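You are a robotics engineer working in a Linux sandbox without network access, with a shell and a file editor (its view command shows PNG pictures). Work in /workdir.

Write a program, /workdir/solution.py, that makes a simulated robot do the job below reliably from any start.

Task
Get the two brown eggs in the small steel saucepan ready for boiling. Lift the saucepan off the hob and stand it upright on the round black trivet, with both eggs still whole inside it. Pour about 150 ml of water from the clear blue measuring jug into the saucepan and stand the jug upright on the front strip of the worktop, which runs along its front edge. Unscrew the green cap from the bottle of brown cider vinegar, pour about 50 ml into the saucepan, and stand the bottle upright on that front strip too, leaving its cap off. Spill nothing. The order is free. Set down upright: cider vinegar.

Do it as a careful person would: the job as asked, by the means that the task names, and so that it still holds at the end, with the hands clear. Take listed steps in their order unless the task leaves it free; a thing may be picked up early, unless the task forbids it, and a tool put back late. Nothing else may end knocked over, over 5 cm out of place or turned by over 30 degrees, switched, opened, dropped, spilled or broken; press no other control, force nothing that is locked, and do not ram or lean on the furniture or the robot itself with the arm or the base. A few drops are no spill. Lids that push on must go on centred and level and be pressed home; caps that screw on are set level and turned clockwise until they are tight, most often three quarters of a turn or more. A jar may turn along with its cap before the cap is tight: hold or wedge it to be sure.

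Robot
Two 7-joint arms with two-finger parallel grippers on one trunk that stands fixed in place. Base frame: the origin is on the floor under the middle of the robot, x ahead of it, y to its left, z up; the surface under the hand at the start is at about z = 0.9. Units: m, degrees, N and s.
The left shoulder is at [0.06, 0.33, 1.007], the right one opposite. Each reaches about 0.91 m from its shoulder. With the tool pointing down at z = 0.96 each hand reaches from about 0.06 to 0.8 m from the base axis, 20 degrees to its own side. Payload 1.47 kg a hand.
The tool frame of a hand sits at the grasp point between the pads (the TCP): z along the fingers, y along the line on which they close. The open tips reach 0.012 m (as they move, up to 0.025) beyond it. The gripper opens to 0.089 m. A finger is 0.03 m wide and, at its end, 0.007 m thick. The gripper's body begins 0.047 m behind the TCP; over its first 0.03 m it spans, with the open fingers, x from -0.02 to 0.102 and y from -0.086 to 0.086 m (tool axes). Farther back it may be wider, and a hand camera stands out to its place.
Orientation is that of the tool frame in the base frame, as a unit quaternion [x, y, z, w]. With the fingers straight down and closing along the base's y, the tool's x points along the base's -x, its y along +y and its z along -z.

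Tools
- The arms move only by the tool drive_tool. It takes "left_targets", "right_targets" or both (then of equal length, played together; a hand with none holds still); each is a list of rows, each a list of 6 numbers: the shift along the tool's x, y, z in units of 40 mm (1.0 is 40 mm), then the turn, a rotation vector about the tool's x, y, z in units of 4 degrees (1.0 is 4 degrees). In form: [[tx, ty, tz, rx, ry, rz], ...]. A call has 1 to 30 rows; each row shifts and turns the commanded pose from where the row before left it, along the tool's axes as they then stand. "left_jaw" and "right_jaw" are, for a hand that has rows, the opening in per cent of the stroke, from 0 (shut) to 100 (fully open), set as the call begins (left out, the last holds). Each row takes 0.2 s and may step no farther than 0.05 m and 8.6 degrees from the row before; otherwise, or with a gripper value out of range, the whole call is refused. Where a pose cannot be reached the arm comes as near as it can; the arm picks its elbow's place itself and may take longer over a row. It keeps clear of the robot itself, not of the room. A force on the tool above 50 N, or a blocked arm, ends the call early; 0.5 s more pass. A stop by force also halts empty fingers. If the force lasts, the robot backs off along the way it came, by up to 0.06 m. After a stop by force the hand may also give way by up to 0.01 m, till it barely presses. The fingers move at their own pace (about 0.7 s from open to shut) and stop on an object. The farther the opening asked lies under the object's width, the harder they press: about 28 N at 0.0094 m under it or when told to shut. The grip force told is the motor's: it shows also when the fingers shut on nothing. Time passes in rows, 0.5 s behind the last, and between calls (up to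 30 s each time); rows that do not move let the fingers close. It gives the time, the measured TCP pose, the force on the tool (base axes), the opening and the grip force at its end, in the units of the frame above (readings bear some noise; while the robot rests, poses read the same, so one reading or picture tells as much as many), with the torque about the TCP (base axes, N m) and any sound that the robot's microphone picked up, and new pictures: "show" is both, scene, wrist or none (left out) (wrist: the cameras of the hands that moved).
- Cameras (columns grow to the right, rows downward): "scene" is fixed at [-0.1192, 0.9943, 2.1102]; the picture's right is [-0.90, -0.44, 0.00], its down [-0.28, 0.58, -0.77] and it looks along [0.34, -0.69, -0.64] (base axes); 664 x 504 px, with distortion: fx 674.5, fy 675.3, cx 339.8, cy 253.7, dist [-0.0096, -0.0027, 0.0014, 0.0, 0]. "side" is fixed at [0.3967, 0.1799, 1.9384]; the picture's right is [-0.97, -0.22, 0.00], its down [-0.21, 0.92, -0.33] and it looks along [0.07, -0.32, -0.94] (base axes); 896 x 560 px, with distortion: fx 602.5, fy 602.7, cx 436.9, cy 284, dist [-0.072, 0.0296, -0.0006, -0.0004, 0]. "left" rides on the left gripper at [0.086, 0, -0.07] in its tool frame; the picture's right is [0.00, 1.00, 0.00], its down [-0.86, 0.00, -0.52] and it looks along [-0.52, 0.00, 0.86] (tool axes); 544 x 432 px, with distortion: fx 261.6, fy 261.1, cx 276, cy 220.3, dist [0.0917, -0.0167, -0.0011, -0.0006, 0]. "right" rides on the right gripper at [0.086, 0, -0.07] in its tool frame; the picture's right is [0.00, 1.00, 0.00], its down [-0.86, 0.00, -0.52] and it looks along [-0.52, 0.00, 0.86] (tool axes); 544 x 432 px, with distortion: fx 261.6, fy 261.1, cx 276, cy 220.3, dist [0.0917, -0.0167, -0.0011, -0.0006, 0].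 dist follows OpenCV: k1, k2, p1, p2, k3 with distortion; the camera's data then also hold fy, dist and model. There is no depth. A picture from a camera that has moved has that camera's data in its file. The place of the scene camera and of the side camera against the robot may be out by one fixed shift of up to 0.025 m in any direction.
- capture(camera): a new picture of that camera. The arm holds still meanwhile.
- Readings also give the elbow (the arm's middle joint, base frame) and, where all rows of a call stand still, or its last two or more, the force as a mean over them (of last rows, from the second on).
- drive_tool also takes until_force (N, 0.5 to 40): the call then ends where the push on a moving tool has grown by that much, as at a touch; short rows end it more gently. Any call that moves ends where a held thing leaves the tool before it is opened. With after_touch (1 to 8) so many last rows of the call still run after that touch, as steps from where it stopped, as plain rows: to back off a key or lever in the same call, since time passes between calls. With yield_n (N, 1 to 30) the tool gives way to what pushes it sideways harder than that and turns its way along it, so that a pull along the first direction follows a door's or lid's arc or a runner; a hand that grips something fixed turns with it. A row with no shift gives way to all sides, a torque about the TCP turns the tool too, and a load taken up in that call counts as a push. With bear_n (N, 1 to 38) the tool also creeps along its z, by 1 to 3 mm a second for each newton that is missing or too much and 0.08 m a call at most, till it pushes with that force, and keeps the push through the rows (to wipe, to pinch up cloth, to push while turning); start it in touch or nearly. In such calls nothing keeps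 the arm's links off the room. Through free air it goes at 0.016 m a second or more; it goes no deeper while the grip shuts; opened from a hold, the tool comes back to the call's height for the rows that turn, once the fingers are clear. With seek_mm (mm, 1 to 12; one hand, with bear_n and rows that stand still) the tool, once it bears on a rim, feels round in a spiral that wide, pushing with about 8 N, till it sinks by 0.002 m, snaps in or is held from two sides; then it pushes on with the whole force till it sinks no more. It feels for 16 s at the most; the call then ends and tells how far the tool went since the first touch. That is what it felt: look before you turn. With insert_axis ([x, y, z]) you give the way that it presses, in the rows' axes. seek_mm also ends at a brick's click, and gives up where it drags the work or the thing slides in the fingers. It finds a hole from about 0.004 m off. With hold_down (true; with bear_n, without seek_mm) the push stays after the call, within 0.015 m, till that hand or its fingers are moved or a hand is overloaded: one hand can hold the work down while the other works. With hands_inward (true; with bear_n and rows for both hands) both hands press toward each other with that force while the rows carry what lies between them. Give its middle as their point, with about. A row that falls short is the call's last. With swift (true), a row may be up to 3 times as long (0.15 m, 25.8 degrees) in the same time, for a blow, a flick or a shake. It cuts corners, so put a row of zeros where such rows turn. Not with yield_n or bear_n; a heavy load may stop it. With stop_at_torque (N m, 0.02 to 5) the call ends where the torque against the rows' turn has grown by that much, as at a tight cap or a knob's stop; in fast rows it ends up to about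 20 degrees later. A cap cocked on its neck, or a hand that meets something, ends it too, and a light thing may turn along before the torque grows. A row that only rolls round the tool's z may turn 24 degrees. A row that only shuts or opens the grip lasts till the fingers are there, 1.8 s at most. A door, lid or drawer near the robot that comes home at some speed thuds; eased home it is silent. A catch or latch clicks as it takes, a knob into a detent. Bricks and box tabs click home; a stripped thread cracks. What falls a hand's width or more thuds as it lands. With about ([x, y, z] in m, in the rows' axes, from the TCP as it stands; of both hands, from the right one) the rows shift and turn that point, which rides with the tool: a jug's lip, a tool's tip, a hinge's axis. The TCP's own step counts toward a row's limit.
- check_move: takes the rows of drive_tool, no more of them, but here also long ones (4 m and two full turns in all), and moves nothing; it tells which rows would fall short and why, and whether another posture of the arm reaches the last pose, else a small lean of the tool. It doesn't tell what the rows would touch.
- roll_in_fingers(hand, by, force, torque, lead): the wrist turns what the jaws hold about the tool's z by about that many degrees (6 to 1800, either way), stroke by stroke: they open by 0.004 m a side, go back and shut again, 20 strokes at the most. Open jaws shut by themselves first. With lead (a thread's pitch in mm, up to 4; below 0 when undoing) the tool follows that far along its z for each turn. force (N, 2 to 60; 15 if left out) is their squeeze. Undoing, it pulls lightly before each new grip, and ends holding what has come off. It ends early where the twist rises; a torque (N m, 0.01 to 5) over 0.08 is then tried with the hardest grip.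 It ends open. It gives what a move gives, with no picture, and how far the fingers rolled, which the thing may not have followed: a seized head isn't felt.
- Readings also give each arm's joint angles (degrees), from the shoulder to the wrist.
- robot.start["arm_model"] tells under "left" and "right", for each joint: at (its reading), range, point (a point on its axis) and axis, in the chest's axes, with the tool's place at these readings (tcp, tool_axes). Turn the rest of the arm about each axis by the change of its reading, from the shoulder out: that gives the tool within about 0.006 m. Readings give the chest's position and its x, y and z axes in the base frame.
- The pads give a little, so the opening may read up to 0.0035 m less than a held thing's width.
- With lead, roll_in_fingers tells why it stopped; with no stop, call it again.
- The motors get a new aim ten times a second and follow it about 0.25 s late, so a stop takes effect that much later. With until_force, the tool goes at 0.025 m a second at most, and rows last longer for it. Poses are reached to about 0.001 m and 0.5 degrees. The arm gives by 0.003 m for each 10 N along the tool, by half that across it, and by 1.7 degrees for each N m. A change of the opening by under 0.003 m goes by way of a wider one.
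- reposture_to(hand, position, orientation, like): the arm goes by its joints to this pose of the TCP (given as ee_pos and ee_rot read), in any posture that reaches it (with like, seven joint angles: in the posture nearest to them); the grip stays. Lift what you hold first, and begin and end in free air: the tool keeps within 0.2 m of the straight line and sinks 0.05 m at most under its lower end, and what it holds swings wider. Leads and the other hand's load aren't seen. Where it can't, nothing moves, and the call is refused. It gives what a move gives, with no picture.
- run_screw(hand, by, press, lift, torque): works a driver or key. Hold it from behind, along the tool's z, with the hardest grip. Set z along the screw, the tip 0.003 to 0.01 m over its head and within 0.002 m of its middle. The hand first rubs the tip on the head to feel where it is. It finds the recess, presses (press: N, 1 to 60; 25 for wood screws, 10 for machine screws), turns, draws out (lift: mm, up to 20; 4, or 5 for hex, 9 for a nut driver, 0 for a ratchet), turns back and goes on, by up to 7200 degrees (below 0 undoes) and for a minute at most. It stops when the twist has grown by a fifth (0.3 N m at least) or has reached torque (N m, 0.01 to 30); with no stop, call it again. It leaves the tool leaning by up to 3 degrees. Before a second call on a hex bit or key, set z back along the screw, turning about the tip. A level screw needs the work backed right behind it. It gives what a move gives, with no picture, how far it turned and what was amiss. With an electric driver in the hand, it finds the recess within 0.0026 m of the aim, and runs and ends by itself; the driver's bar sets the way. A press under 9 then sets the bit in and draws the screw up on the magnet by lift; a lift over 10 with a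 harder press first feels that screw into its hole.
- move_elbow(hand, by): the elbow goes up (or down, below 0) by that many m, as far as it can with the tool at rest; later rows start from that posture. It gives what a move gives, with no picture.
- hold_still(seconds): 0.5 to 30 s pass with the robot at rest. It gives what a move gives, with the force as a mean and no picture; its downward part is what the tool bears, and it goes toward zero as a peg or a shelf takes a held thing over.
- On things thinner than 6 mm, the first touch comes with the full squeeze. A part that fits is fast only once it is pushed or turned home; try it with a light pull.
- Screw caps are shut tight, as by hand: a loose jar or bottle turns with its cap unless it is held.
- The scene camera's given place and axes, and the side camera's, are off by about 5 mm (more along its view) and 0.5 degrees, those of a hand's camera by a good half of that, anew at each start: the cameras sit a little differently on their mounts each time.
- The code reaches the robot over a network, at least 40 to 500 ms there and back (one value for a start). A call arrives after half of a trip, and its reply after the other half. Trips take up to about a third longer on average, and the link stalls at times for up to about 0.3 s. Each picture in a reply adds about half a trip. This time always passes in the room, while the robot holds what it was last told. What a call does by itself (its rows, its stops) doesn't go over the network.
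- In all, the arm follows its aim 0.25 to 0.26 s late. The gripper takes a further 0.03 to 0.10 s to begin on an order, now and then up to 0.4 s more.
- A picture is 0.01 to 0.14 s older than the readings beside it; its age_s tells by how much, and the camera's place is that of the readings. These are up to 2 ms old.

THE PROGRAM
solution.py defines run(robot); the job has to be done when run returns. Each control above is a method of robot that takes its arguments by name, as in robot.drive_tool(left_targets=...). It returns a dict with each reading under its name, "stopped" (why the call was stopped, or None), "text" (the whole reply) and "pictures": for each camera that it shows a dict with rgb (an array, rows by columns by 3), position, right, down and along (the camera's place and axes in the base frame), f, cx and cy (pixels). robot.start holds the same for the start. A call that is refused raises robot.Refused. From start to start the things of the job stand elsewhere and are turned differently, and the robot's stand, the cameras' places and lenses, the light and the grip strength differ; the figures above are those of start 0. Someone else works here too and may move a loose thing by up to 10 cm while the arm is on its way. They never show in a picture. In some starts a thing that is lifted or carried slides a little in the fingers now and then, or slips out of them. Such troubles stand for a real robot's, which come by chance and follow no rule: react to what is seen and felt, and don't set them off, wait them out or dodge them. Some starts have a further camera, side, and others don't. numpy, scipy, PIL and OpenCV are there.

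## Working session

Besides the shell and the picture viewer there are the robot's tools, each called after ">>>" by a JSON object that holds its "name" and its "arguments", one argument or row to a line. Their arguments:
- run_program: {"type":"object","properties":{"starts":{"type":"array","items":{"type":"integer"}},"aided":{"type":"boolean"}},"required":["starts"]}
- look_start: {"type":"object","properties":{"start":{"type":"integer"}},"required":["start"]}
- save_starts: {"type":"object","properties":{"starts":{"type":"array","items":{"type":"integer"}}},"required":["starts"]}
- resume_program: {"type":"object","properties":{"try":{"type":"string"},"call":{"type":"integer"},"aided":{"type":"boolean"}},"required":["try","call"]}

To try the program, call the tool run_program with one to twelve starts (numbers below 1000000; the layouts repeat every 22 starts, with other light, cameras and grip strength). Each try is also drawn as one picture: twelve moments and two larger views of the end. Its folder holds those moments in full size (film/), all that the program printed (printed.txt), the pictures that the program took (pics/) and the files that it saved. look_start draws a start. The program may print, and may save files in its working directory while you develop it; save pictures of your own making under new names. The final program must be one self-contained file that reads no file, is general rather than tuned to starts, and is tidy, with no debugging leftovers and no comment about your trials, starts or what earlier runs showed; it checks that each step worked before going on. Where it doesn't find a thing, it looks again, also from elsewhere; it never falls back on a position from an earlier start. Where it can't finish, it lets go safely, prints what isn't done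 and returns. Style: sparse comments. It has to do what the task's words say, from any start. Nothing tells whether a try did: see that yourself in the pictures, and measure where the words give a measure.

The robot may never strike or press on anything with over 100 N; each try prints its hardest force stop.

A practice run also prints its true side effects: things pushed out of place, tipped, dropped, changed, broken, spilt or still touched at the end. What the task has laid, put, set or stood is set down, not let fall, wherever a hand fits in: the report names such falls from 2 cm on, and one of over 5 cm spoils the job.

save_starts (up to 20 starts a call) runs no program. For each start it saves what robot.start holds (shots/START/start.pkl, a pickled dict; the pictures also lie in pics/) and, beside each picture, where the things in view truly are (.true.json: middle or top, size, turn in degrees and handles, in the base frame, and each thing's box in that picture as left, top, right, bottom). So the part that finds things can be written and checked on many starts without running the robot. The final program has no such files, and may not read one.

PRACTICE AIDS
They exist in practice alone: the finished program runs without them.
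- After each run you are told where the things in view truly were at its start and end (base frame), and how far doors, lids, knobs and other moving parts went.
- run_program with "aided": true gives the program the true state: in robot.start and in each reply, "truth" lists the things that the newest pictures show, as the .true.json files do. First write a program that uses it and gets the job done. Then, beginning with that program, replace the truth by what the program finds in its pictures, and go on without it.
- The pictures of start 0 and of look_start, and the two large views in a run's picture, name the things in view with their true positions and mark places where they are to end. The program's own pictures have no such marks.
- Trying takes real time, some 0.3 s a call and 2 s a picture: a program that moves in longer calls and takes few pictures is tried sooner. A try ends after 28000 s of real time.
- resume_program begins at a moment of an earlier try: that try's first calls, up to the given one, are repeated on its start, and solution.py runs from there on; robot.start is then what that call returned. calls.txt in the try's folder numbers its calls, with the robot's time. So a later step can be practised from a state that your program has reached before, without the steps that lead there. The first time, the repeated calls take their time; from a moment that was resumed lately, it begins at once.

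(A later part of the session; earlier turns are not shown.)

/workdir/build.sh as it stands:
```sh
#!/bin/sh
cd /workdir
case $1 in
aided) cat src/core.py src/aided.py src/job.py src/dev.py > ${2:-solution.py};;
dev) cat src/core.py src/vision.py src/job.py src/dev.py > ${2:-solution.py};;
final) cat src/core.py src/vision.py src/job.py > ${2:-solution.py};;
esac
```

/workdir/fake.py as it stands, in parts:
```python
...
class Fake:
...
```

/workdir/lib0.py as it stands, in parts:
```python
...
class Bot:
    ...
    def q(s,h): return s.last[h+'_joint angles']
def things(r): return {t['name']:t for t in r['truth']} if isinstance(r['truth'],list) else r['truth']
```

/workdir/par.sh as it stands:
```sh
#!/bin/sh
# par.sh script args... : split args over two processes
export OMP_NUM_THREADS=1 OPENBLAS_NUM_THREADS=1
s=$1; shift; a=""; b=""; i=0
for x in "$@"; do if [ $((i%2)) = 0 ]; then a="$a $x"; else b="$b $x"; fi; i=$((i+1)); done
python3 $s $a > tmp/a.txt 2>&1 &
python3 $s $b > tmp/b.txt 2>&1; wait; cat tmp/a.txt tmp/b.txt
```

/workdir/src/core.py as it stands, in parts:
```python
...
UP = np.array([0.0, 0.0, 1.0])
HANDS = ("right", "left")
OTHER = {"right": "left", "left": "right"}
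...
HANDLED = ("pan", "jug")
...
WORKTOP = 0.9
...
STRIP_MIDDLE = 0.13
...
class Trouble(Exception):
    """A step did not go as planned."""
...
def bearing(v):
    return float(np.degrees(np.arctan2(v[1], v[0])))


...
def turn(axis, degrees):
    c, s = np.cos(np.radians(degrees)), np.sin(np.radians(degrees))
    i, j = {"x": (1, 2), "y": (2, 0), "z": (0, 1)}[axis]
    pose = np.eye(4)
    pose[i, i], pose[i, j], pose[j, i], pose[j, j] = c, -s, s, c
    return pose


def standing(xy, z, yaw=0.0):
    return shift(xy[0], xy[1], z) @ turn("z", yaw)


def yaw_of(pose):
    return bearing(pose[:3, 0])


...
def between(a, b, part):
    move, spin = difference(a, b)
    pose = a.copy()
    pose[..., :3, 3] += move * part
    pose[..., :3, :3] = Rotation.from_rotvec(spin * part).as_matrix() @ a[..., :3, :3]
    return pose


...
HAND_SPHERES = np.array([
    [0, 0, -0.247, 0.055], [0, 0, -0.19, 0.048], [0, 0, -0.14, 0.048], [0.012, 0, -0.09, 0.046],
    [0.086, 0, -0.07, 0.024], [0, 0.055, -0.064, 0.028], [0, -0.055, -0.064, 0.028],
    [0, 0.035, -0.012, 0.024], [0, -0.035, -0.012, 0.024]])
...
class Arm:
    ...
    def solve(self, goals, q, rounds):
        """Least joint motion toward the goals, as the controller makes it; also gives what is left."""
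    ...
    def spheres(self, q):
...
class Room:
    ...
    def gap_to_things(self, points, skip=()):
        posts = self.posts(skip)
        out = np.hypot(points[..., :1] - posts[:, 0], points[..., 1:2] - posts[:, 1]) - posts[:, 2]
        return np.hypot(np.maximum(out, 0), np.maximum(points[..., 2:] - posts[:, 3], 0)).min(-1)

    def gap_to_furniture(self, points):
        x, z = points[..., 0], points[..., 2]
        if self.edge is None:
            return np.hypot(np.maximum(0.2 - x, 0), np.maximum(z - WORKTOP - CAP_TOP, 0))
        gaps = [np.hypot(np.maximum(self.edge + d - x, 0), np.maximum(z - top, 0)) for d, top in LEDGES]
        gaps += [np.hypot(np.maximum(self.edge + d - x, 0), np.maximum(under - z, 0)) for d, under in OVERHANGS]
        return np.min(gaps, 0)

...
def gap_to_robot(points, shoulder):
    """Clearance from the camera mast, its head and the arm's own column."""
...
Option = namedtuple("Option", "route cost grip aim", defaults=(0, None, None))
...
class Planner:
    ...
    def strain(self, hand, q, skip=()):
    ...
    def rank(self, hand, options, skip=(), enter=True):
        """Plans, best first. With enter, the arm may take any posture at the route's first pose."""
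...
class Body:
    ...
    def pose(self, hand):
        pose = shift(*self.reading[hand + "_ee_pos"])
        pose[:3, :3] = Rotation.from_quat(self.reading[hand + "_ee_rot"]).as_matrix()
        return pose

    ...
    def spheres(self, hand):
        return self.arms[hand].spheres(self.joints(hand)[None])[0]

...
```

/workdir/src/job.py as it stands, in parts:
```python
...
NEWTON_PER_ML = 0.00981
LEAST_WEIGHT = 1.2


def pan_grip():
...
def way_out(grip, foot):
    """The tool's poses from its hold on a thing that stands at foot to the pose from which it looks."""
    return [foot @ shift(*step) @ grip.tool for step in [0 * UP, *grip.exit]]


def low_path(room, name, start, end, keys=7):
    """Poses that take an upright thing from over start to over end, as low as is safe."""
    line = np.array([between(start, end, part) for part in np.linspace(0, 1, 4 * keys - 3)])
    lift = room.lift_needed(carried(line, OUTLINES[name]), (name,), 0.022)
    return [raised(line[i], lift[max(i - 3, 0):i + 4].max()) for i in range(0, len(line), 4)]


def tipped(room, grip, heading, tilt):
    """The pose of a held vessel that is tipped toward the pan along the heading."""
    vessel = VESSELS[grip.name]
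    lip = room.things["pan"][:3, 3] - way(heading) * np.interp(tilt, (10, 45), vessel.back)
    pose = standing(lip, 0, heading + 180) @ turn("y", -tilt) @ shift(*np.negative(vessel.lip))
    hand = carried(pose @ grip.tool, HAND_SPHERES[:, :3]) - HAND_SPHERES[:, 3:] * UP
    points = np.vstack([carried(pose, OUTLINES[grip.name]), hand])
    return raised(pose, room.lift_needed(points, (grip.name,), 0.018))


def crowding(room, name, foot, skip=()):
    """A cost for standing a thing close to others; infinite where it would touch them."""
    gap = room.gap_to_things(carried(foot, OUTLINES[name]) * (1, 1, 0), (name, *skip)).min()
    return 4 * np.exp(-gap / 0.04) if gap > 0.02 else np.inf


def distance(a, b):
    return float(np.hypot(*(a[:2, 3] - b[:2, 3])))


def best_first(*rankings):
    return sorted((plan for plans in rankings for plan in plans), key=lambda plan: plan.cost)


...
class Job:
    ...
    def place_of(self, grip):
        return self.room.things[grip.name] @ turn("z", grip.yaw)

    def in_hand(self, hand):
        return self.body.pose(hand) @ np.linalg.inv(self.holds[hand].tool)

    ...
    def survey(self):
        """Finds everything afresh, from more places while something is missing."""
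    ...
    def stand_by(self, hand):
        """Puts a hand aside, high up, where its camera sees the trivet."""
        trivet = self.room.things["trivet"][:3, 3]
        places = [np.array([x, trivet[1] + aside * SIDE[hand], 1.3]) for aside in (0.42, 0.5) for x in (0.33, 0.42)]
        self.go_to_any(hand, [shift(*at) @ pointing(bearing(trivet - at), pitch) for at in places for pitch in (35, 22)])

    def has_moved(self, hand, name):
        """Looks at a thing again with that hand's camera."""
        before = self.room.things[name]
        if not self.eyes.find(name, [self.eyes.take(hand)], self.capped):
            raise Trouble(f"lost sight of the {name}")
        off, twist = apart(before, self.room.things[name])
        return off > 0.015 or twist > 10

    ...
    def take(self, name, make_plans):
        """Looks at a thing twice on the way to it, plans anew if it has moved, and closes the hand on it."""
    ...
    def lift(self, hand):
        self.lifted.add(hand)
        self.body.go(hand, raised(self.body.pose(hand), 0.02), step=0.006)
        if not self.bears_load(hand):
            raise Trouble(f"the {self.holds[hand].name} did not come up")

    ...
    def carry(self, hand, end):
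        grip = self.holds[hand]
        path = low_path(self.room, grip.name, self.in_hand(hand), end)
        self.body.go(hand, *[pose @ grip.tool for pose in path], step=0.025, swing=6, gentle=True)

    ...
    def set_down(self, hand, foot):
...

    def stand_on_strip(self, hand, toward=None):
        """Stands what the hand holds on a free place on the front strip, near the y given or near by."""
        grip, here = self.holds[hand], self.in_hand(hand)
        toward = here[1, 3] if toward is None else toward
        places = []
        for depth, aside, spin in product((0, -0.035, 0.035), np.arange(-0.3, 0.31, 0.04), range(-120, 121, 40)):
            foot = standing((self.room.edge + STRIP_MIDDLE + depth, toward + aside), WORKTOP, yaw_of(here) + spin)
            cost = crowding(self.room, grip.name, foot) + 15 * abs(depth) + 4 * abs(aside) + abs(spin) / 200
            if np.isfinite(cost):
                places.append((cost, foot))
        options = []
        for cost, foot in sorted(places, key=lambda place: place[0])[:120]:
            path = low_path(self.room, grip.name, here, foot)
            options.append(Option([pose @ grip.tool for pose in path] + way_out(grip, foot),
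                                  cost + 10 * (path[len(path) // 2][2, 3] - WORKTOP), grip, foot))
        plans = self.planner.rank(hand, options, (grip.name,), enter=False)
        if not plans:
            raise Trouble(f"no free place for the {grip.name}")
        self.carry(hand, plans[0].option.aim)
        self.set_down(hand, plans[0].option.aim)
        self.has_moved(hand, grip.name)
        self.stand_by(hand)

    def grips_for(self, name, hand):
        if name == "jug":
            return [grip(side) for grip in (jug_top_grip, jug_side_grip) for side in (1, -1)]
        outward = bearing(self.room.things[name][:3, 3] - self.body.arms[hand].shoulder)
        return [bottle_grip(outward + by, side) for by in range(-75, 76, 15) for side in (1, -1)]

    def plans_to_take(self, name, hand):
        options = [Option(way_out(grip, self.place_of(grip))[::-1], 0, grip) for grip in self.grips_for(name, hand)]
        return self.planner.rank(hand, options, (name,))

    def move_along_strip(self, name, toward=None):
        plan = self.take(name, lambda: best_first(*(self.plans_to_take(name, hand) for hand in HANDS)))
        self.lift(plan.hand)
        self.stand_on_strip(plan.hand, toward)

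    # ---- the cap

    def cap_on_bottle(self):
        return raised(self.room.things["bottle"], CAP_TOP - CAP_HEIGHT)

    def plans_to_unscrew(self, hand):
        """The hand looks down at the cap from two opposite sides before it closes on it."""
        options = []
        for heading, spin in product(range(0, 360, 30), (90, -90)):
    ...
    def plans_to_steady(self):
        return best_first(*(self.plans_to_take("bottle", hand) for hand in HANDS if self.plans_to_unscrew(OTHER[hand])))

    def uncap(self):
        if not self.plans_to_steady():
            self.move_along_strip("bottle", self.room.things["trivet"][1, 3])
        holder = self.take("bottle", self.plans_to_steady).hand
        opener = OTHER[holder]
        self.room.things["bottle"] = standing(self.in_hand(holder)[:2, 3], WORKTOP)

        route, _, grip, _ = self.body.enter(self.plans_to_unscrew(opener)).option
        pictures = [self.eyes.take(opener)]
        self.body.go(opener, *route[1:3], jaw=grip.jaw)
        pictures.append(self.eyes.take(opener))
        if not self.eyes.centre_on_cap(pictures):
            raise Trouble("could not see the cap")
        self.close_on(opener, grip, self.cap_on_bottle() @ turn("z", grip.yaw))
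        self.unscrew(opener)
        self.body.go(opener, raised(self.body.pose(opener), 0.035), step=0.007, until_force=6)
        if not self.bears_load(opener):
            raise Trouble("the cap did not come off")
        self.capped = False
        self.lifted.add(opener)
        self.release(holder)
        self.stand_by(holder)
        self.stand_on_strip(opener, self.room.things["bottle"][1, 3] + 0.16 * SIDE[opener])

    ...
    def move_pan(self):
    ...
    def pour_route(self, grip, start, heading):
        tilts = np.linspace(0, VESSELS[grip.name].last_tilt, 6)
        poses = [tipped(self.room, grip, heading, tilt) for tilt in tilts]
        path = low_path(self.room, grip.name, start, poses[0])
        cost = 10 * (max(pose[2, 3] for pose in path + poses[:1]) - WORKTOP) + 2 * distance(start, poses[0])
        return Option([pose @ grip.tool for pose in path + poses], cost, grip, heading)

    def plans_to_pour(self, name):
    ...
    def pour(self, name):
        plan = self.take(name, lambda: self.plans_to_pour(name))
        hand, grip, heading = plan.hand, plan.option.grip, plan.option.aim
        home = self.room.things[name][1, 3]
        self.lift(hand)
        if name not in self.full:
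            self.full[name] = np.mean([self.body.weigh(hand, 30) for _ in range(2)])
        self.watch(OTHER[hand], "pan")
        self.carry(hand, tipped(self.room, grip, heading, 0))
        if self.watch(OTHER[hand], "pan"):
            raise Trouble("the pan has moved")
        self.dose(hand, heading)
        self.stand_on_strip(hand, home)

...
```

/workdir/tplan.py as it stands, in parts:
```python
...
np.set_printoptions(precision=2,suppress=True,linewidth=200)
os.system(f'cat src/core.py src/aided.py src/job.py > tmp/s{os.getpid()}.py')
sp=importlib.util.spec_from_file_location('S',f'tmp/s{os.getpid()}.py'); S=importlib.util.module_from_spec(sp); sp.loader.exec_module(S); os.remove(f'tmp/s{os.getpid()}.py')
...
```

```bash
cd /workdir; cat > tdbg.py <<'E'
import sys; n=int(sys.argv[1]); name=sys.argv[2]; sys.argv=sys.argv[:1]
exec(open('tplan.py').read())
notes=[]; f=Fake(n%22,S,jitter=J,seed=n); job=S.Job(f); job.survey(); job.uncap(); job.move_pan()
print({k:(p[:3,3].round(3),round(S.yaw_of(p))) for k,p in job.room.things.items()})
P=job.planner; from itertools import product
def detail(hand,opt,q):
    arm=job.body.arms[hand]; q=q[None]; out=[]
    for i in range(len(opt.route)-1):
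        for u in (.25,.5,.75,1): q,left=arm.solve(S.between(opt.route[i],opt.route[i+1],u)[None],q,5)
        sp=arm.spheres(q); g=[job.room.gap_to_furniture(sp),job.room.gap_to_things(sp,(name,)),S.gap_to_robot(sp,arm.shoulder)+.01,(np.linalg.norm(sp[:,:,None]-job.body.spheres(S.OTHER[hand]),axis=-1)-S.ARM_RADII).min(-1)]
        g=[(x-S.ARM_RADII)[0] for x in g]
        print('  ',i+1,opt.route[i+1][:3,3],q[0].round(),'left %.3f'%left[0],[(int(x.argmin()),float(x.min().round(3))) for x in g],'elb %.2f'%sp[0,2,2],P.strain(hand,q,(name,)).round(1))
for hand in S.HANDS:
    for grip in job.grips_for(name,hand):
        foot=job.place_of(grip); pl=P.rank(hand,[S.Option(S.way_out(grip,foot)[::-1])],(name,))
        if not pl: continue
        opts=[]
        for hd in range(0,360,15):
            o=job.pour_route(grip,foot,hd); opts.append(o._replace(route=S.way_out(grip,foot)[::-1]+o.route))
        r=P.rank(hand,opts,(name,))
        print(hand,grip.jaw,round(grip.yaw),round(S.bearing((foot@grip.tool)[:3,2]+(foot@grip.tool)[:3,0])),'take %.1f'%pl[0].cost,sorted({(round(float(p.cost),1),p.option.aim) for p in r})[:3])
r=job.plans_to_pour(name)
if r: print(r[0].cost,r[0].option.cost); detail(r[0].hand,r[0].option,r[0].posture)
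E
python3 tdbg.py 17 jug; python3 tdbg.py 1 bottle
```

```text
{'trivet': (array([0.54, 0.05, 0.9 ]), 0), 'pan': (array([0.54, 0.04, 0.92]), -180), 'jug': (array([ 0.53, -0.21,  0.9 ]), 61), 'bottle': (array([0.51, 0.36, 0.9 ]), 0), 'cap': (array([0.48, 0.62, 0.9 ]), 0)}
right 80 0 156 take 0.5 []
right 80 0 -34 take 0.5 []
{'trivet': (array([ 0.48, -0.01,  0.9 ]), 0), 'pan': (array([ 0.48, -0.02,  0.92]), 180), 'jug': (array([ 0.5 , -0.28,  0.9 ]), -80), 'bottle': (array([0.45, 0.18, 0.9 ]), 0), 'cap': (array([0.43, 0.44, 0.9 ]), 0)}
right 100 -83 7 take 0.9 [(4.2, 75), (4.3, 75), (4.6, 75)]
right 100 97 7 take 0.9 [(5.7, 270), (6.0, 255)]
right 100 -68 22 take 1.3 [(4.0, 75), (4.1, 75), (4.5, 75)]
right 100 112 22 take 1.3 [(4.9, 270), (5.2, 270), (5.9, 255)]
left 100 -186 -96 take 0.4 [(4.2, 345), (4.3, 300), (4.3, 315)]
left 100 -6 -96 take 0.4 [(4.7, 225), (5.4, 210), (6.1, 210)]
left 100 -171 -81 take 0.6 [(4.2, 345), (4.3, 300), (4.3, 315)]
left 100 9 -81 take 0.6 [(4.4, 225), (5.2, 210), (5.4, 210)]
left 100 -156 -66 take 0.9 [(4.3, 315), (4.3, 345), (4.4, 300)]
left 100 24 -66 take 0.9 [(4.3, 225), (4.4, 210), (4.8, 225)]
left 100 -141 -51 take 3.7 [(4.7, 300), (4.7, 315), (4.9, 315)]
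left 100 39 -51 take 3.7 [(8.3, 240), (8.4, 225)]
left 100 -81 9 take 3.3 [(6.2, 75), (6.3, 30), (8.0, 15)]
left 100 99 9 take 3.3 [(5.2, 255), (5.2, 270), (5.3, 270)]
left 100 -66 24 take 1.7 [(6.8, 30), (7.0, 15), (8.1, 15)]
left 100 114 24 take 1.7 [(4.7, 270), (5.0, 270), (5.6, 270)]
3.6660914652375522 1.7181303692450187
   1 [0.46 0.27 0.99] [  87.  -44. -101.  125.   34.   75. -120.] left 0.000 [(9, 0.066), (9, 0.057), (5, 0.243), (0, 0.52)] elb 1.21 [0.2]
   2 [0.45 0.18 0.99] [  90.  -42.  -94.  134.   42.   63. -122.] left 0.000 [(9, 0.066), (7, 0.065), (5, 0.21), (0, 0.52)] elb 1.22 [0.2]
   3 [0.45 0.18 1.01] [  88.  -41.  -90.  133.   43.   65. -120.] left 0.000 [(9, 0.088), (7, 0.087), (5, 0.212), (0, 0.52)] elb 1.23 [0.1]
   4 [0.44 0.16 1.03] [  86.  -41.  -85.  135.   45.   65. -118.] left 0.000 [(9, 0.104), (15, 0.087), (5, 0.204), (14, 0.514)] elb 1.23 [0.1]
   5 [0.42 0.13 1.03] [  87.  -40.  -82.  138.   46.   63. -119.] left 0.000 [(9, 0.104), (15, 0.064), (5, 0.195), (14, 0.485)] elb 1.23 [0.2]
   6 [0.4  0.11 1.03] [  88.  -40.  -80.  139.   47.   62. -119.] left 0.000 [(9, 0.104), (15, 0.045), (5, 0.187), (14, 0.456)] elb 1.24 [0.4]
   7 [0.38 0.08 1.03] [  90.  -40.  -78.  141.   49.   60. -120.] left 0.000 [(9, 0.105), (15, 0.033), (5, 0.18), (14, 0.427)] elb 1.24 [0.8]
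   8 [0.37 0.06 1.1 ] [  85.  -41.  -64.  138.   51.   61. -109.] left 0.000 [(9, 0.181), (15, 0.092), (5, 0.193), (14, 0.408)] elb 1.24 [0.1]
   9 [0.35 0.03 1.13] [  87.  -41.  -60.  137.   52.   61. -107.] left 0.000 [(0, 0.197), (15, 0.1), (5, 0.196), (14, 0.384)] elb 1.25 [0.1]
   10 [0.35 0.03 1.12] [  87.  -40.  -61.  138.   53.   60. -108.] left 0.000 [(9, 0.192), (15, 0.091), (5, 0.193), (14, 0.382)] elb 1.25 [0.1]
   11 [0.33 0.04 1.08] [ 86. -37. -64. 140.  54.  65. -95.] left 0.000 [(13, 0.148), (15, 0.055), (5, 0.182), (14, 0.374)] elb 1.25 [0.3]
   12 [0.35 0.03 1.06] [ 97. -29. -77. 135.  57.  73. -83.] left 0.000 [(13, 0.108), (15, 0.026), (5, 0.204), (14, 0.378)] elb 1.27 [1.1]
   13 [0.34 0.03 1.04] [102. -26. -85. 136.  59.  77. -69.] left 0.000 [(13, 0.07), (15, 0.02), (5, 0.199), (14, 0.375)] elb 1.27 [1.6]
   14 [0.32 0.04 1.04] [101. -25. -86. 138.  61.  82. -52.] left 0.000 [(13, 0.062), (15, 0.028), (5, 0.193), (15, 0.374)] elb 1.28 [1.]
   15 [0.33 0.04 1.06] [101. -23. -86. 137.  64.  86. -33.] left 0.000 [(13, 0.076), (11, 0.03), (5, 0.197), (15, 0.372)] elb 1.28 [0.9]
```

```bash
cd /workdir; python3 tdbg.py 4 jug; python3 tdbg.py 21 jug
```

```text
{'trivet': (array([0.52, 0.19, 0.9 ]), 0), 'pan': (array([0.51, 0.19, 0.92]), -150), 'jug': (array([ 0.49, -0.12,  0.9 ]), -87), 'bottle': (array([0.55, 0.41, 0.9 ]), 0), 'cap': (array([0.48, 0.63, 0.9 ]), 0)}
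right 80 0 8 take 0.3 []
right 80 0 178 take 0.5 []
right 36 0 3 take 5.2 [(5.9, 90), (6.0, 75), (6.0, 105)]
5.888120493369982 0.5011290852129082
   1 [ 0.43 -0.22  0.98] [  35.  -43.  -13.  175. -143.   41.  145.] left 0.000 [(15, 0.058), (13, 0.209), (5, 0.028), (7, 0.453)] elb 1.26 [4.2]
   2 [ 0.5  -0.22  0.98] [  38.  -24.  -19.  162. -152.   44.  155.] left 0.000 [(9, 0.056), (13, 0.225), (5, 0.089), (7, 0.469)] elb 1.29 [1.]
   3 [ 0.5  -0.22  1.  ] [  37.  -28.  -18.  161. -150.   40.  150.] left 0.000 [(9, 0.078), (13, 0.225), (5, 0.094), (7, 0.47)] elb 1.29 [0.8]
   4 [ 0.5 -0.2  1. ] [  39.  -25.  -15.  159. -144.   42.  149.] left 0.000 [(9, 0.081), (13, 0.207), (5, 0.102), (7, 0.449)] elb 1.29 [0.7]
   5 [ 0.5  -0.18  1.  ] [  41.  -22.  -13.  157. -139.   44.  148.] left 0.000 [(9, 0.081), (13, 0.189), (5, 0.111), (7, 0.428)] elb 1.30 [0.6]
   6 [ 0.5  -0.15  1.  ] [  42.  -19.  -11.  155. -135.   46.  147.] left 0.000 [(9, 0.081), (13, 0.172), (5, 0.121), (7, 0.407)] elb 1.30 [0.5]
   7 [ 0.51 -0.13  1.  ] [  44.  -16.   -9.  152. -130.   48.  146.] left 0.000 [(9, 0.081), (8, 0.154), (5, 0.132), (7, 0.387)] elb 1.30 [0.4]
   8 [ 0.51 -0.11  1.  ] [  46.  -13.   -7.  150. -126.   50.  145.] left 0.000 [(9, 0.081), (8, 0.131), (5, 0.144), (7, 0.366)] elb 1.30 [0.3]
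   9 [ 0.51 -0.09  1.  ] [  47.  -10.   -5.  147. -123.   52.  144.] left 0.000 [(9, 0.081), (8, 0.109), (5, 0.156), (7, 0.346)] elb 1.30 [0.3]
   10 [ 0.51 -0.09  1.  ] [  47.   -9.   -5.  147. -123.   52.  145.] left 0.000 [(9, 0.074), (8, 0.108), (5, 0.156), (7, 0.346)] elb 1.30 [0.3]
   11 [ 0.51 -0.09  1.04] [  47.  -12.   -3.  144. -115.   52.  120.] left 0.000 [(13, 0.103), (8, 0.106), (5, 0.166), (7, 0.336)] elb 1.30 [0.2]
   12 [ 0.51 -0.05  1.06] [  49.   -8.    1.  137. -107.   58.   97.] left 0.000 [(13, 0.115), (8, 0.077), (3, 0.196), (7, 0.297)] elb 1.30 [0.1]
   13 [ 0.51 -0.01  1.12] [ 51.  -5.   4. 127. -99.  63.  72.] left 0.000 [(13, 0.158), (13, 0.086), (3, 0.176), (7, 0.269)] elb 1.30 [0.1]
   14 [0.51 0.03 1.14] [ 53.  -0.   6. 120. -98.  69.  53.] left 0.000 [(13, 0.167), (13, 0.081), (3, 0.17), (7, 0.244)] elb 1.30 [0.]
   15 [0.51 0.07 1.17] [ 55.   6.   8. 110. -98.  74.  33.] left 0.000 [(13, 0.19), (13, 0.09), (3, 0.167), (7, 0.221)] elb 1.29 [0.]
{'trivet': (array([0.44, 0.19, 0.9 ]), 0), 'pan': (array([0.44, 0.19, 0.92]), -150), 'jug': (array([ 0.51, -0.18,  0.9 ]), 118), 'bottle': (array([0.46, 0.37, 0.9 ]), 0), 'cap': (array([0.43, 0.59, 0.9 ]), 0)}
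right 80 0 -147 take 1.3 []
right 80 0 23 take 0.3 []
right 36 0 28 take 4.4 [(6.4, 60), (7.1, 0), (7.1, 15)]
left 80 0 -147 take 2.4 [(3.6, 105), (3.7, 105), (3.8, 105)]
left 80 0 23 take 2.5 [(4.9, 15), (5.0, 15), (5.0, 30)]
4.166951529264756 0.6325536144094206
   1 [ 0.47 -0.1   1.08] [  41.   22.    8.   72.   -2.   82. -104.] left 0.000 [(14, 0.163), (14, 0.186), (3, 0.208), (7, 0.109)] elb 1.26 [0.1]
   2 [ 0.47 -0.11  1.01] [  40.   22.    7.   83.   -2.   71. -104.] left 0.000 [(14, 0.093), (12, 0.159), (3, 0.228), (7, 0.112)] elb 1.26 [0.1]
   3 [ 0.47 -0.11  1.03] [  41.   22.    7.   79.   -2.   74. -104.] left 0.000 [(14, 0.115), (12, 0.169), (3, 0.222), (7, 0.108)] elb 1.26 [0.1]
   4 [ 0.44 -0.1   1.03] [ 45.  16.   5.  87.  -3.  72. -74.] left 0.000 [(14, 0.117), (12, 0.179), (3, 0.195), (7, 0.089)] elb 1.27 [0.]
   5 [ 0.42 -0.11  1.03] [ 50.  15.   2.  88.  -4.  74. -44.] left 0.000 [(14, 0.117), (12, 0.19), (3, 0.185), (7, 0.071)] elb 1.28 [0.1]
   6 [ 0.42 -0.11  1.03] [ 53.  18.  -1.  84.  -4.  77. -15.] left 0.000 [(14, 0.117), (15, 0.197), (3, 0.189), (7, 0.058)] elb 1.27 [0.2]
   7 [ 0.44 -0.11  1.03] [54. 22. -4. 78. -3. 81. 10.] left 0.000 [(14, 0.117), (15, 0.183), (3, 0.201), (7, 0.061)] elb 1.26 [0.2]
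   8 [ 0.47 -0.09  1.03] [54. 26. -9. 71. -0. 85. 33.] left 0.000 [(14, 0.117), (15, 0.163), (3, 0.218), (7, 0.091)] elb 1.25 [0.1]
   9 [ 0.5  -0.06  1.03] [ 52.  28. -14.  68.   4.  88.  54.] left 0.000 [(14, 0.115), (15, 0.136), (3, 0.233), (6, 0.139)] elb 1.24 [0.1]
   10 [ 0.5  -0.06  1.03] [ 52.  28. -14.  69.   4.  87.  54.] left 0.000 [(14, 0.11), (15, 0.134), (3, 0.234), (6, 0.14)] elb 1.24 [0.1]
   11 [ 0.5  -0.05  1.06] [ 50.  13. -13.  89.  11.  69.  49.] left 0.000 [(15, 0.138), (13, 0.129), (3, 0.197), (7, 0.195)] elb 1.28 [0.]
   12 [ 0.49 -0.01  1.08] [ 47.  -4. -15. 111.  23.  53.  36.] left 0.000 [(15, 0.148), (13, 0.096), (3, 0.195), (12, 0.244)] elb 1.30 [0.]
   13 [0.48 0.04 1.13] [ 46. -17. -20. 122.  38.  48.  21.] left 0.000 [(15, 0.185), (15, 0.102), (3, 0.221), (12, 0.273)] elb 1.30 [0.]
   14 [0.47 0.07 1.14] [ 50. -26. -28. 133.  58.  43.   1.] left 0.000 [(15, 0.187), (7, 0.087), (5, 0.214), (14, 0.304)] elb 1.29 [0.1]
   15 [0.46 0.11 1.16] [ 53. -34. -38. 139.  72.  46. -17.] left 0.000 [(13, 0.188), (7, 0.032), (5, 0.187), (14, 0.337)] elb 1.27 [0.8]
```

```bash
cd /workdir; python3 - <<'E'
s=open('src/job.py').read()
a=s.index("    def stand_on_strip(self"); b=s.index("    def grips_for")
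s=s[:a]+'''    def strip_places(self, name, yaw, toward):
        """Free places on the front strip, each with a cost that favours this yaw and this y."""
        places = []
        for depth, aside, spin in product((0, -0.035, 0.035), np.arange(-0.32, 0.33, 0.04), range(-120, 121, 40)):
            foot = standing((self.room.edge + STRIP_MIDDLE + depth, toward + aside), WORKTOP, yaw + spin)
            places.append((crowding(self.room, name, foot) + 15 * abs(depth) + 4 * abs(aside) + abs(spin) / 200, foot))
        return sorted((place for place in places if np.isfinite(place[0])), key=lambda place: place[0])[:120]

    def stand_on_strip(self, hand, toward=None, places=None):
        grip, here = self.holds[hand], self.in_hand(hand)
        options = []
        for cost, foot in places or self.strip_places(grip.name, yaw_of(here), here[1, 3] if toward is None else toward):
            for spin in [0] if grip.name in HANDLED or not places else range(0, 360, 30):
                end = foot @ turn("z", spin)
                path = low_path(self.room, grip.name, here, end)
                route = [pose @ grip.tool for pose in path] + way_out(grip, end)
                options.append(Option(route, cost + height_cost(path), grip, end))
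        plans = self.planner.rank(hand, options, (grip.name,), enter=False)
        if not plans:
            raise Trouble(f"no free place for the {grip.name}")
        self.carry(hand, plans[0].option.aim)
        self.set_down(hand, plans[0].option.aim)
        self.has_moved(hand, grip.name)
        self.stand_by(hand)

'''+s[b:]
a=s.index("    def move_along_strip(self"); b=s.index("    # ---- the cap")
s=s[:a]+'''    def move_to_strip(self, name, places=None):
        plan = self.take(name, lambda: best_first(*(self.plans_to_take(name, hand) for hand in HANDS)))
        self.lift(plan.hand)
        self.stand_on_strip(plan.hand, places=places)

    def make_handy(self, name, make_plans):
        """Where a thing stands awkwardly for these plans, stands it beside the trivet first."""
        def cost_from(foot):
            self.room.things[name] = foot
            return min((plan.cost for plan in make_plans()), default=np.inf)

        here, trivet = self.room.things[name], self.room.things["trivet"]
        as_it_is = cost_from(here)
        if as_it_is < AWKWARD:
            return
        side = np.sign(here[1, 3] - trivet[1, 3])
        feet = [standing((self.room.edge + STRIP_MIDDLE, trivet[1, 3] + side * aside), WORKTOP, yaw)
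                for aside, yaw in (product([0.25], range(0, 360, 30)) if name in HANDLED else product((0.15, 0.2, -0.2), [0]))]
        places = [(cost_from(foot) + crowding(self.room, name, foot), foot) for foot in feet]
        places = [place for place in places if place[0] < as_it_is - 1.5]
        self.room.things[name] = here
        if places:
            self.move_to_strip(name, places)

'''+s[b:]
s=s.replace('''        if not self.plans_to_steady():
            self.move_along_strip("bottle", self.room.things["trivet"][1, 3])
''','''        self.make_handy("bottle", self.plans_to_steady)
''')
s=s.replace("move_along_strip","move_to_strip")
s=s.replace('''        plan = self.take(name, lambda: self.plans_to_pour(name))
''','''        self.make_handy(name, lambda: self.plans_to_pour(name))
        plan = self.take(name, lambda: self.plans_to_pour(name))
''')
s=s.replace("cost = 10 * (max(pose[2, 3] for pose in path + poses[:1]) - WORKTOP) + 2 *","cost = height_cost(path + poses[:1]) + 2 *")
s=s.replace('''def distance(a, b):''','''def height_cost(path):
    return 15 * (max(pose[2, 3] for pose in path) - WORKTOP)


def distance(a, b):''')
s=s.replace("LEAST_WEIGHT = 1.2\n","LEAST_WEIGHT = 1.2\nAWKWARD = 5.5\n")
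s=s.replace("HAND_SPHERES[:, 3:] * UP","(HAND_SPHERES[:, 3:] + 0.008) * UP")
open('src/job.py','w').write(s)
E
./par.sh tplan.py $(seq 0 21) | sort -n
```

```text
Still running in the background as job /tmp/bash_jobs.1000/bb47b7389a0a (pid 2223).
```

```bash
cat /tmp/bash_jobs.1000/bb47b7389a0a/stdout
```

```text
0  ok sim 758 cpu 49 r:bottle h98 >None c0.6 | l:cap h-90 >None c0.7 | r:pan h5 >165 c1.4 | r:jug80 h66 >120 c1.6 | l:bottle h-106 >200 c4.2 []
1  ok sim 755 cpu 46 r:bottle h82 >None c0.8 | l:cap h-90 >None c0.7 | r:pan h4 >180 c1.2 | r:jug80 h15 >120 c2.0 | l:bottle h-66 >220 c3.9 []
2  ok sim 770 cpu 44 r:bottle h76 >None c0.8 | l:cap h-90 >None c1.0 | r:pan h5 >165 c1.6 | r:jug80 h95 >105 c1.3 | l:bottle h-86 >300 c4.5 []
3  ok sim 764 cpu 43 r:bottle h86 >None c1.0 | l:cap h-90 >None c0.8 | l:pan h4 >195 c1.6 | r:jug80 h86 >120 c2.1 | l:bottle h-70 >320 c4.7 []
4  ok sim 810 cpu 108 r:bottle h71 >None c2.6 | l:cap h-120 >None c1.1 | l:pan h4 >195 c1.7 | r:jug80 h8 >None c0.3 | l:jug80 h-85 >60 c1.4 | l:bottle h-51 >220 c4.7 []
5  ok sim 786 cpu 23 r:bottle h22 >None c0.8 | l:cap h-150 >None c1.1 | l:pan h4 >180 c2.0 | r:jug80 h-3 >105 c3.2 | l:bottle h-64 >340 c4.5 []
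6  ok sim 772 cpu 47 r:bottle h25 >None c0.8 | l:cap h-150 >None c0.7 | l:pan h5 >180 c1.6 | r:jug36 h106 >45 c1.5 | l:bottle h-70 >220 c3.5 []
7  ok sim 771 cpu 38 r:bottle h26 >None c0.8 | l:cap h-150 >None c0.8 | l:pan h4 >195 c1.3 | r:jug80 h48 >120 c2.2 | l:bottle h-61 >220 c4.2 []
8  ok sim 791 cpu 136 r:bottle h74 >None c1.5 | l:cap h-120 >None c0.9 | l:pan h4 >195 c1.6 | r:jug80 h32 >None c0.2 | l:jug80 h-55 >60 c1.4 | l:bottle h-64 >320 c4.6 []
9  ok sim 761 cpu 48 r:bottle h91 >None c0.7 | l:cap h-90 >None c0.7 | r:pan h4 >180 c1.2 | l:jug80 h-133 >45 c1.6 | l:bottle h-71 >320 c4.5 []
10  ok sim 775 cpu 48 r:bottle h81 >None c0.8 | l:cap h-90 >None c0.7 | r:pan h5 >165 c1.3 | r:jug80 h-63 >120 c1.0 | l:bottle h-84 >300 c4.5 []
11  ok sim 778 cpu 53 r:bottle h-0 >None c0.7 | l:cap h-150 >None c1.5 | r:pan h4 >180 c1.4 | r:jug80 h-71 >120 c1.0 | l:bottle h-82 >340 c4.6 []
12  ok sim 761 cpu 47 r:bottle h90 >None c0.6 | l:cap h-90 >None c0.8 | r:pan h4 >165 c1.9 | r:jug80 h147 >105 c1.3 | l:bottle h-94 >200 c4.6 []
13  ok sim 767 cpu 43 r:bottle h89 >None c0.6 | l:cap h-90 >None c0.8 | r:pan h4 >180 c1.3 | r:jug80 h105 >135 c1.6 | l:bottle h-59 >340 c5.0 []
14  ok sim 771 cpu 45 l:bottle h-102 >None c0.5 | r:cap h90 >None c1.5 | r:pan h4 >150 c2.2 | r:jug80 h-18 >120 c1.6 | l:bottle h-117 >280 c4.4 []
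15  ok sim 766 cpu 52 r:bottle h95 >None c0.7 | l:cap h-90 >None c0.7 | l:pan h5 >180 c1.5 | r:jug80 h117 >105 c1.0 | l:bottle h-89 >0 c4.6 ['wide right 0.20 0.00', 'wide right 0.20 0.00']
16  ok sim 768 cpu 42 r:bottle h68 >None c1.0 | l:cap h-120 >None c1.0 | l:pan h4 >210 c1.9 | r:jug80 h84 >135 c1.7 | l:bottle h-46 >220 c5.5 []
17  ok sim 789 cpu 116 r:bottle h87 >None c0.7 | l:cap h-90 >None c0.7 | l:pan h4 >180 c1.3 | r:jug80 h156 >None c0.5 | r:jug36 h60 >120 c2.5 | l:bottle h-72 >220 c4.3 []
18  ok sim 770 cpu 45 r:bottle h86 >None c0.7 | l:cap h-90 >None c0.7 | l:pan h4 >180 c1.4 | r:jug80 h5 >120 c1.0 | l:bottle h-77 >320 c4.6 []
19  ok sim 774 cpu 46 l:bottle h-100 >None c0.7 | r:cap h90 >None c1.2 | r:pan h4 >165 c2.2 | r:jug80 h-68 >120 c1.9 | l:bottle h-100 >200 c3.9 []
20  ok sim 766 cpu 42 r:bottle h22 >None c0.8 | l:cap h-150 >None c1.2 | l:pan h4 >180 c1.6 | r:jug36 h57 >120 c2.6 | l:bottle h-63 >220 c3.9 []
21  ok sim 766 cpu 40 r:bottle h90 >None c0.7 | l:cap h-90 >None c0.7 | l:pan h4 >210 c2.2 | l:jug80 h-147 >105 c4.2 | l:bottle h-70 >320 c5.0 []
```

```bash
cd /workdir; ./build.sh aided; python3 -c "import ast;ast.parse(open('solution.py').read())"
```

```text
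(no output)
```

>>> {"name": "run_program", "arguments": {
  "starts": [101,116,114,124],
  "aided": true
}}

```text
start 101: the program ran to its end; ended at 715 s after 202 calls; force stops 0; side effects: none; picture: runs/006_start101/film.png
truly, at the start (base frame, m): small saucepan middle [0.739, 0.105, 0.996], turned -176.0 degrees; trivet middle [0.353, 0.156, 0.909], turned 65.0 degrees; measuring jug middle [0.401, -0.168, 0.972], turned 10.0 degrees; front worktop strip top [0.385, 0.15, 0.9], turned -90.0 degrees; cider vinegar bottle middle [0.452, 0.332, 1.016], turned -102.0 degrees; lid middle [0.452, 0.332, 1.127], turned -102.0 degrees; back right burner knob middle [0.569, -0.017, 0.916], turned to 0.0 degrees (shut 0.0, open 150.0); front right burner knob middle [0.569, 0.049, 0.916], turned to 0.0 degrees (shut 0.0, open 150.0); middle burner knob middle [0.569, 0.115, 0.916], turned to 0.0 degrees (shut 0.0, open 150.0); medium burner cap middle [0.7, -0.091, 0.935], turned -90.0 degrees; medium burner crown middle [0.7, -0.091, 0.926], turned -90.0 degrees; front left burner knob middle [0.569, 0.181, 0.916], turned to 0.0 degrees (shut 0.0, open 150.0); back left burner knob middle [0.569, 0.247, 0.916], turned to 0.0 degrees (shut 0.0, open 150.0)
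truly, at the end (base frame, m): small saucepan middle [0.277, 0.159, 0.964], turned 180.0 degrees; trivet middle [0.353, 0.156, 0.909], turned 65.0 degrees; measuring jug middle [0.396, -0.182, 0.972], turned -45.0 degrees; front worktop strip top [0.385, 0.15, 0.9], turned -90.0 degrees; cider vinegar bottle middle [0.386, 0.364, 1.016], turned -136.0 degrees; lid middle [0.384, 0.532, 0.909], turned -162.0 degrees
truly, parts that move: back right burner knob turns from 0 (shut) to 150 (open) degrees: 0 at the start, 0 to 0 on the way, 0 at the end; front right burner knob turns from 0 (shut) to 150 (open) degrees: 0 at the start, 0 to 0 on the way, 0 at the end; middle burner knob turns from 0 (shut) to 150 (open) degrees: 0 at the start, 0 to 0 on the way, 0 at the end; front left burner knob turns from 0 (shut) to 150 (open) degrees: 0 at the start, 0 to 0 on the way, 0 at the end; back left burner knob turns from 0 (shut) to 150 (open) degrees: 0 at the start, 0 to 0 on the way, 0 at the end; cooker hood low fan button slides from 0 (shut) to 2 (open) mm: -0 at the start, -0 to -0 on the way, -0 at the end; cooker hood high fan button slides from 0 (shut) to 2 (open) mm: -0 at the start, -0 to -0 on the way, -0 at the end
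Trying again: left hand: the arm fell short
The eggs are ready for boiling.

start 116: the program ran to its end; ended at 861 s after 178 calls; force stops 0; side effects: none; picture: runs/006_start116/film.png
truly, at the start (base frame, m): small saucepan middle [0.789, 0.055, 0.996], turned -176.0 degrees; trivet middle [0.487, 0.043, 0.909], turned -179.0 degrees; measuring jug middle [0.462, -0.164, 0.972], turned -164.0 degrees; front worktop strip top [0.435, 0.1, 0.9], turned -90.0 degrees; cider vinegar bottle middle [0.476, 0.259, 1.016], turned 42.0 degrees; lid middle [0.476, 0.259, 1.127], turned 42.0 degrees; back right burner knob middle [0.619, -0.067, 0.916], turned to 0.0 degrees (shut 0.0, open 150.0)
truly, at the end (base frame, m): small saucepan middle [0.411, 0.044, 0.964], turned -180.0 degrees; trivet middle [0.487, 0.043, 0.909], turned -179.0 degrees; measuring jug middle [0.42, -0.206, 0.972], turned -135.0 degrees; front worktop strip top [0.435, 0.1, 0.9], turned -90.0 degrees; cider vinegar bottle middle [0.434, 0.257, 1.016], turned 22.0 degrees; lid middle [0.434, 0.418, 0.909], turned -108.0 degrees
truly, parts that move: back right burner knob turns from 0 (shut) to 150 (open) degrees: 0 at the start, 0 to 0 on the way, 0 at the end; back left burner knob turns from 0 (shut) to 150 (open) degrees: 0 at the start, 0 to 0 on the way, 0 at the end; front left burner knob turns from 0 (shut) to 150 (open) degrees: 0 at the start, 0 to 0 on the way, 0 at the end; cooker hood high fan button slides from 0 (shut) to 2 (open) mm: -0 at the start, -0 to -0 on the way, -0 at the end; cooker hood low fan button slides from 0 (shut) to 2 (open) mm: -0 at the start, -0 to -0 on the way, -0 at the end; cooker hood light button slides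 from 0 (shut) to 2 (open) mm: -0 at the start, -0 to -0 on the way, -0 at the end; front right burner knob turns from 0 (shut) to 150 (open) degrees: 0 at the start, 0 to 0 on the way, 0 at the end; middle burner knob turns from 0 (shut) to 150 (open) degrees: 0 at the start, 0 to 0 on the way, 0 at the end
The eggs are ready for boiling.

start 114: the program ran to its end; ended at 708 s after 195 calls; force stops 0; side effects: none; picture: runs/006_start114/film.png
truly, at the start (base frame, m): small saucepan middle [0.839, 0.155, 0.996], turned -176.0 degrees; trivet middle [0.515, 0.187, 0.909], turned 90.0 degrees; measuring jug middle [0.49, -0.139, 0.972], turned -87.0 degrees; front worktop strip top [0.485, 0.2, 0.9], turned -90.0 degrees; cider vinegar bottle middle [0.552, 0.407, 1.016], turned 152.0 degrees; back right burner knob middle [0.669, 0.033, 0.916], turned to 0.0 degrees (shut 0.0, open 150.0); lid middle [0.552, 0.407, 1.127], turned 152.0 degrees; front right burner knob middle [0.669, 0.099, 0.916], turned to 0.0 degrees (shut 0.0, open 150.0); middle burner knob middle [0.669, 0.165, 0.916], turned to 0.0 degrees (shut 0.0, open 150.0)
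truly, at the end (base frame, m): small saucepan middle [0.446, 0.171, 0.964], turned -165.0 degrees; trivet middle [0.515, 0.187, 0.909], turned 90.0 degrees; measuring jug middle [0.47, -0.066, 0.972], turned -159.0 degrees; front worktop strip top [0.485, 0.2, 0.9], turned -90.0 degrees; cider vinegar bottle middle [0.487, 0.445, 1.016], turned 152.0 degrees; lid middle [0.485, 0.61, 0.909], turned 37.0 degrees
truly, parts that move: back right burner knob turns from 0 (shut) to 150 (open) degrees: 0 at the start, 0 to 0 on the way, 0 at the end; front right burner knob turns from 0 (shut) to 150 (open) degrees: 0 at the start, 0 to 0 on the way, 0 at the end; middle burner knob turns from 0 (shut) to 150 (open) degrees: 0 at the start, 0 to 0 on the way, 0 at the end; back left burner knob turns from 0 (shut) to 150 (open) degrees: 0 at the start, 0 to 0 on the way, 0 at the end; front left burner knob turns from 0 (shut) to 150 (open) degrees: 0 at the start, 0 to 0 on the way, 0 at the end; top wide unit pan drawer slides from 0 (shut) to 660 (open) mm: 0 at the start, 0 to 0 on the way, 0 at the end; top narrow unit drawer slides from 0 (shut) to 660 (open) mm: 0 at the start, 0 to 0 on the way, 0 at the end
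The eggs are ready for boiling.

start 124: the program ran to its end; ended at 798 s after 224 calls; force stops 0; side effects: none; picture: runs/006_start124/film.png
truly, at the start (base frame, m): small saucepan middle [0.689, -0.145, 0.996], turned -176.0 degrees; trivet middle [0.285, -0.149, 0.909], turned 100.0 degrees; measuring jug middle [0.374, -0.445, 0.972], turned -113.0 degrees; front worktop strip top [0.335, -0.1, 0.9], turned -90.0 degrees; cider vinegar bottle middle [0.357, 0.062, 1.016], turned 34.0 degrees; lid middle [0.357, 0.062, 1.127], turned 34.0 degrees; back left burner knob middle [0.519, -0.003, 0.916], turned to 0.0 degrees (shut 0.0, open 150.0); front left burner knob middle [0.519, -0.069, 0.916], turned to 0.0 degrees (shut 0.0, open 150.0); middle burner knob middle [0.519, -0.135, 0.916], turned to 0.0 degrees (shut 0.0, open 150.0)
truly, at the end (base frame, m): small saucepan middle [0.2, -0.153, 0.964], turned -180.0 degrees; trivet middle [0.285, -0.149, 0.909], turned 100.0 degrees; measuring jug middle [0.343, -0.445, 0.972], turned -60.0 degrees; front worktop strip top [0.335, -0.1, 0.9], turned -90.0 degrees; cider vinegar bottle middle [0.335, 0.062, 1.016], turned 5.0 degrees; lid middle [0.3, 0.181, 0.909], turned -156.0 degrees
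truly, parts that move: back left burner knob turns from 0 (shut) to 150 (open) degrees: 0 at the start, 0 to 0 on the way, 0 at the end; front left burner knob turns from 0 (shut) to 150 (open) degrees: 0 at the start, 0 to 0 on the way, 0 at the end; middle burner knob turns from 0 (shut) to 150 (open) degrees: 0 at the start, 0 to 0 on the way, 0 at the end; front right burner knob turns from 0 (shut) to 150 (open) degrees: 0 at the start, 0 to 0 on the way, 0 at the end; back right burner knob turns from 0 (shut) to 150 (open) degrees: 0 at the start, 0 to 0 on the way, 0 at the end; cooker hood light button slides from 0 (shut) to 2 (open) mm: -0 at the start, -0 to -0 on the way, -0 at the end; cooker hood low fan button slides from 0 (shut) to 2 (open) mm: -0 at the start, -0 to -0 on the way, -0 at the end; cooker hood high fan button slides from 0 (shut) to 2 (open) mm: -0 at the start, -0 to -0 on the way, -0 at the end
Trying again: no clear way for the arm
Trying again: no clear way for the arm
Trying again: no clear way for the arm
Trying again: no clear way for the arm
The eggs are ready for boiling.
```

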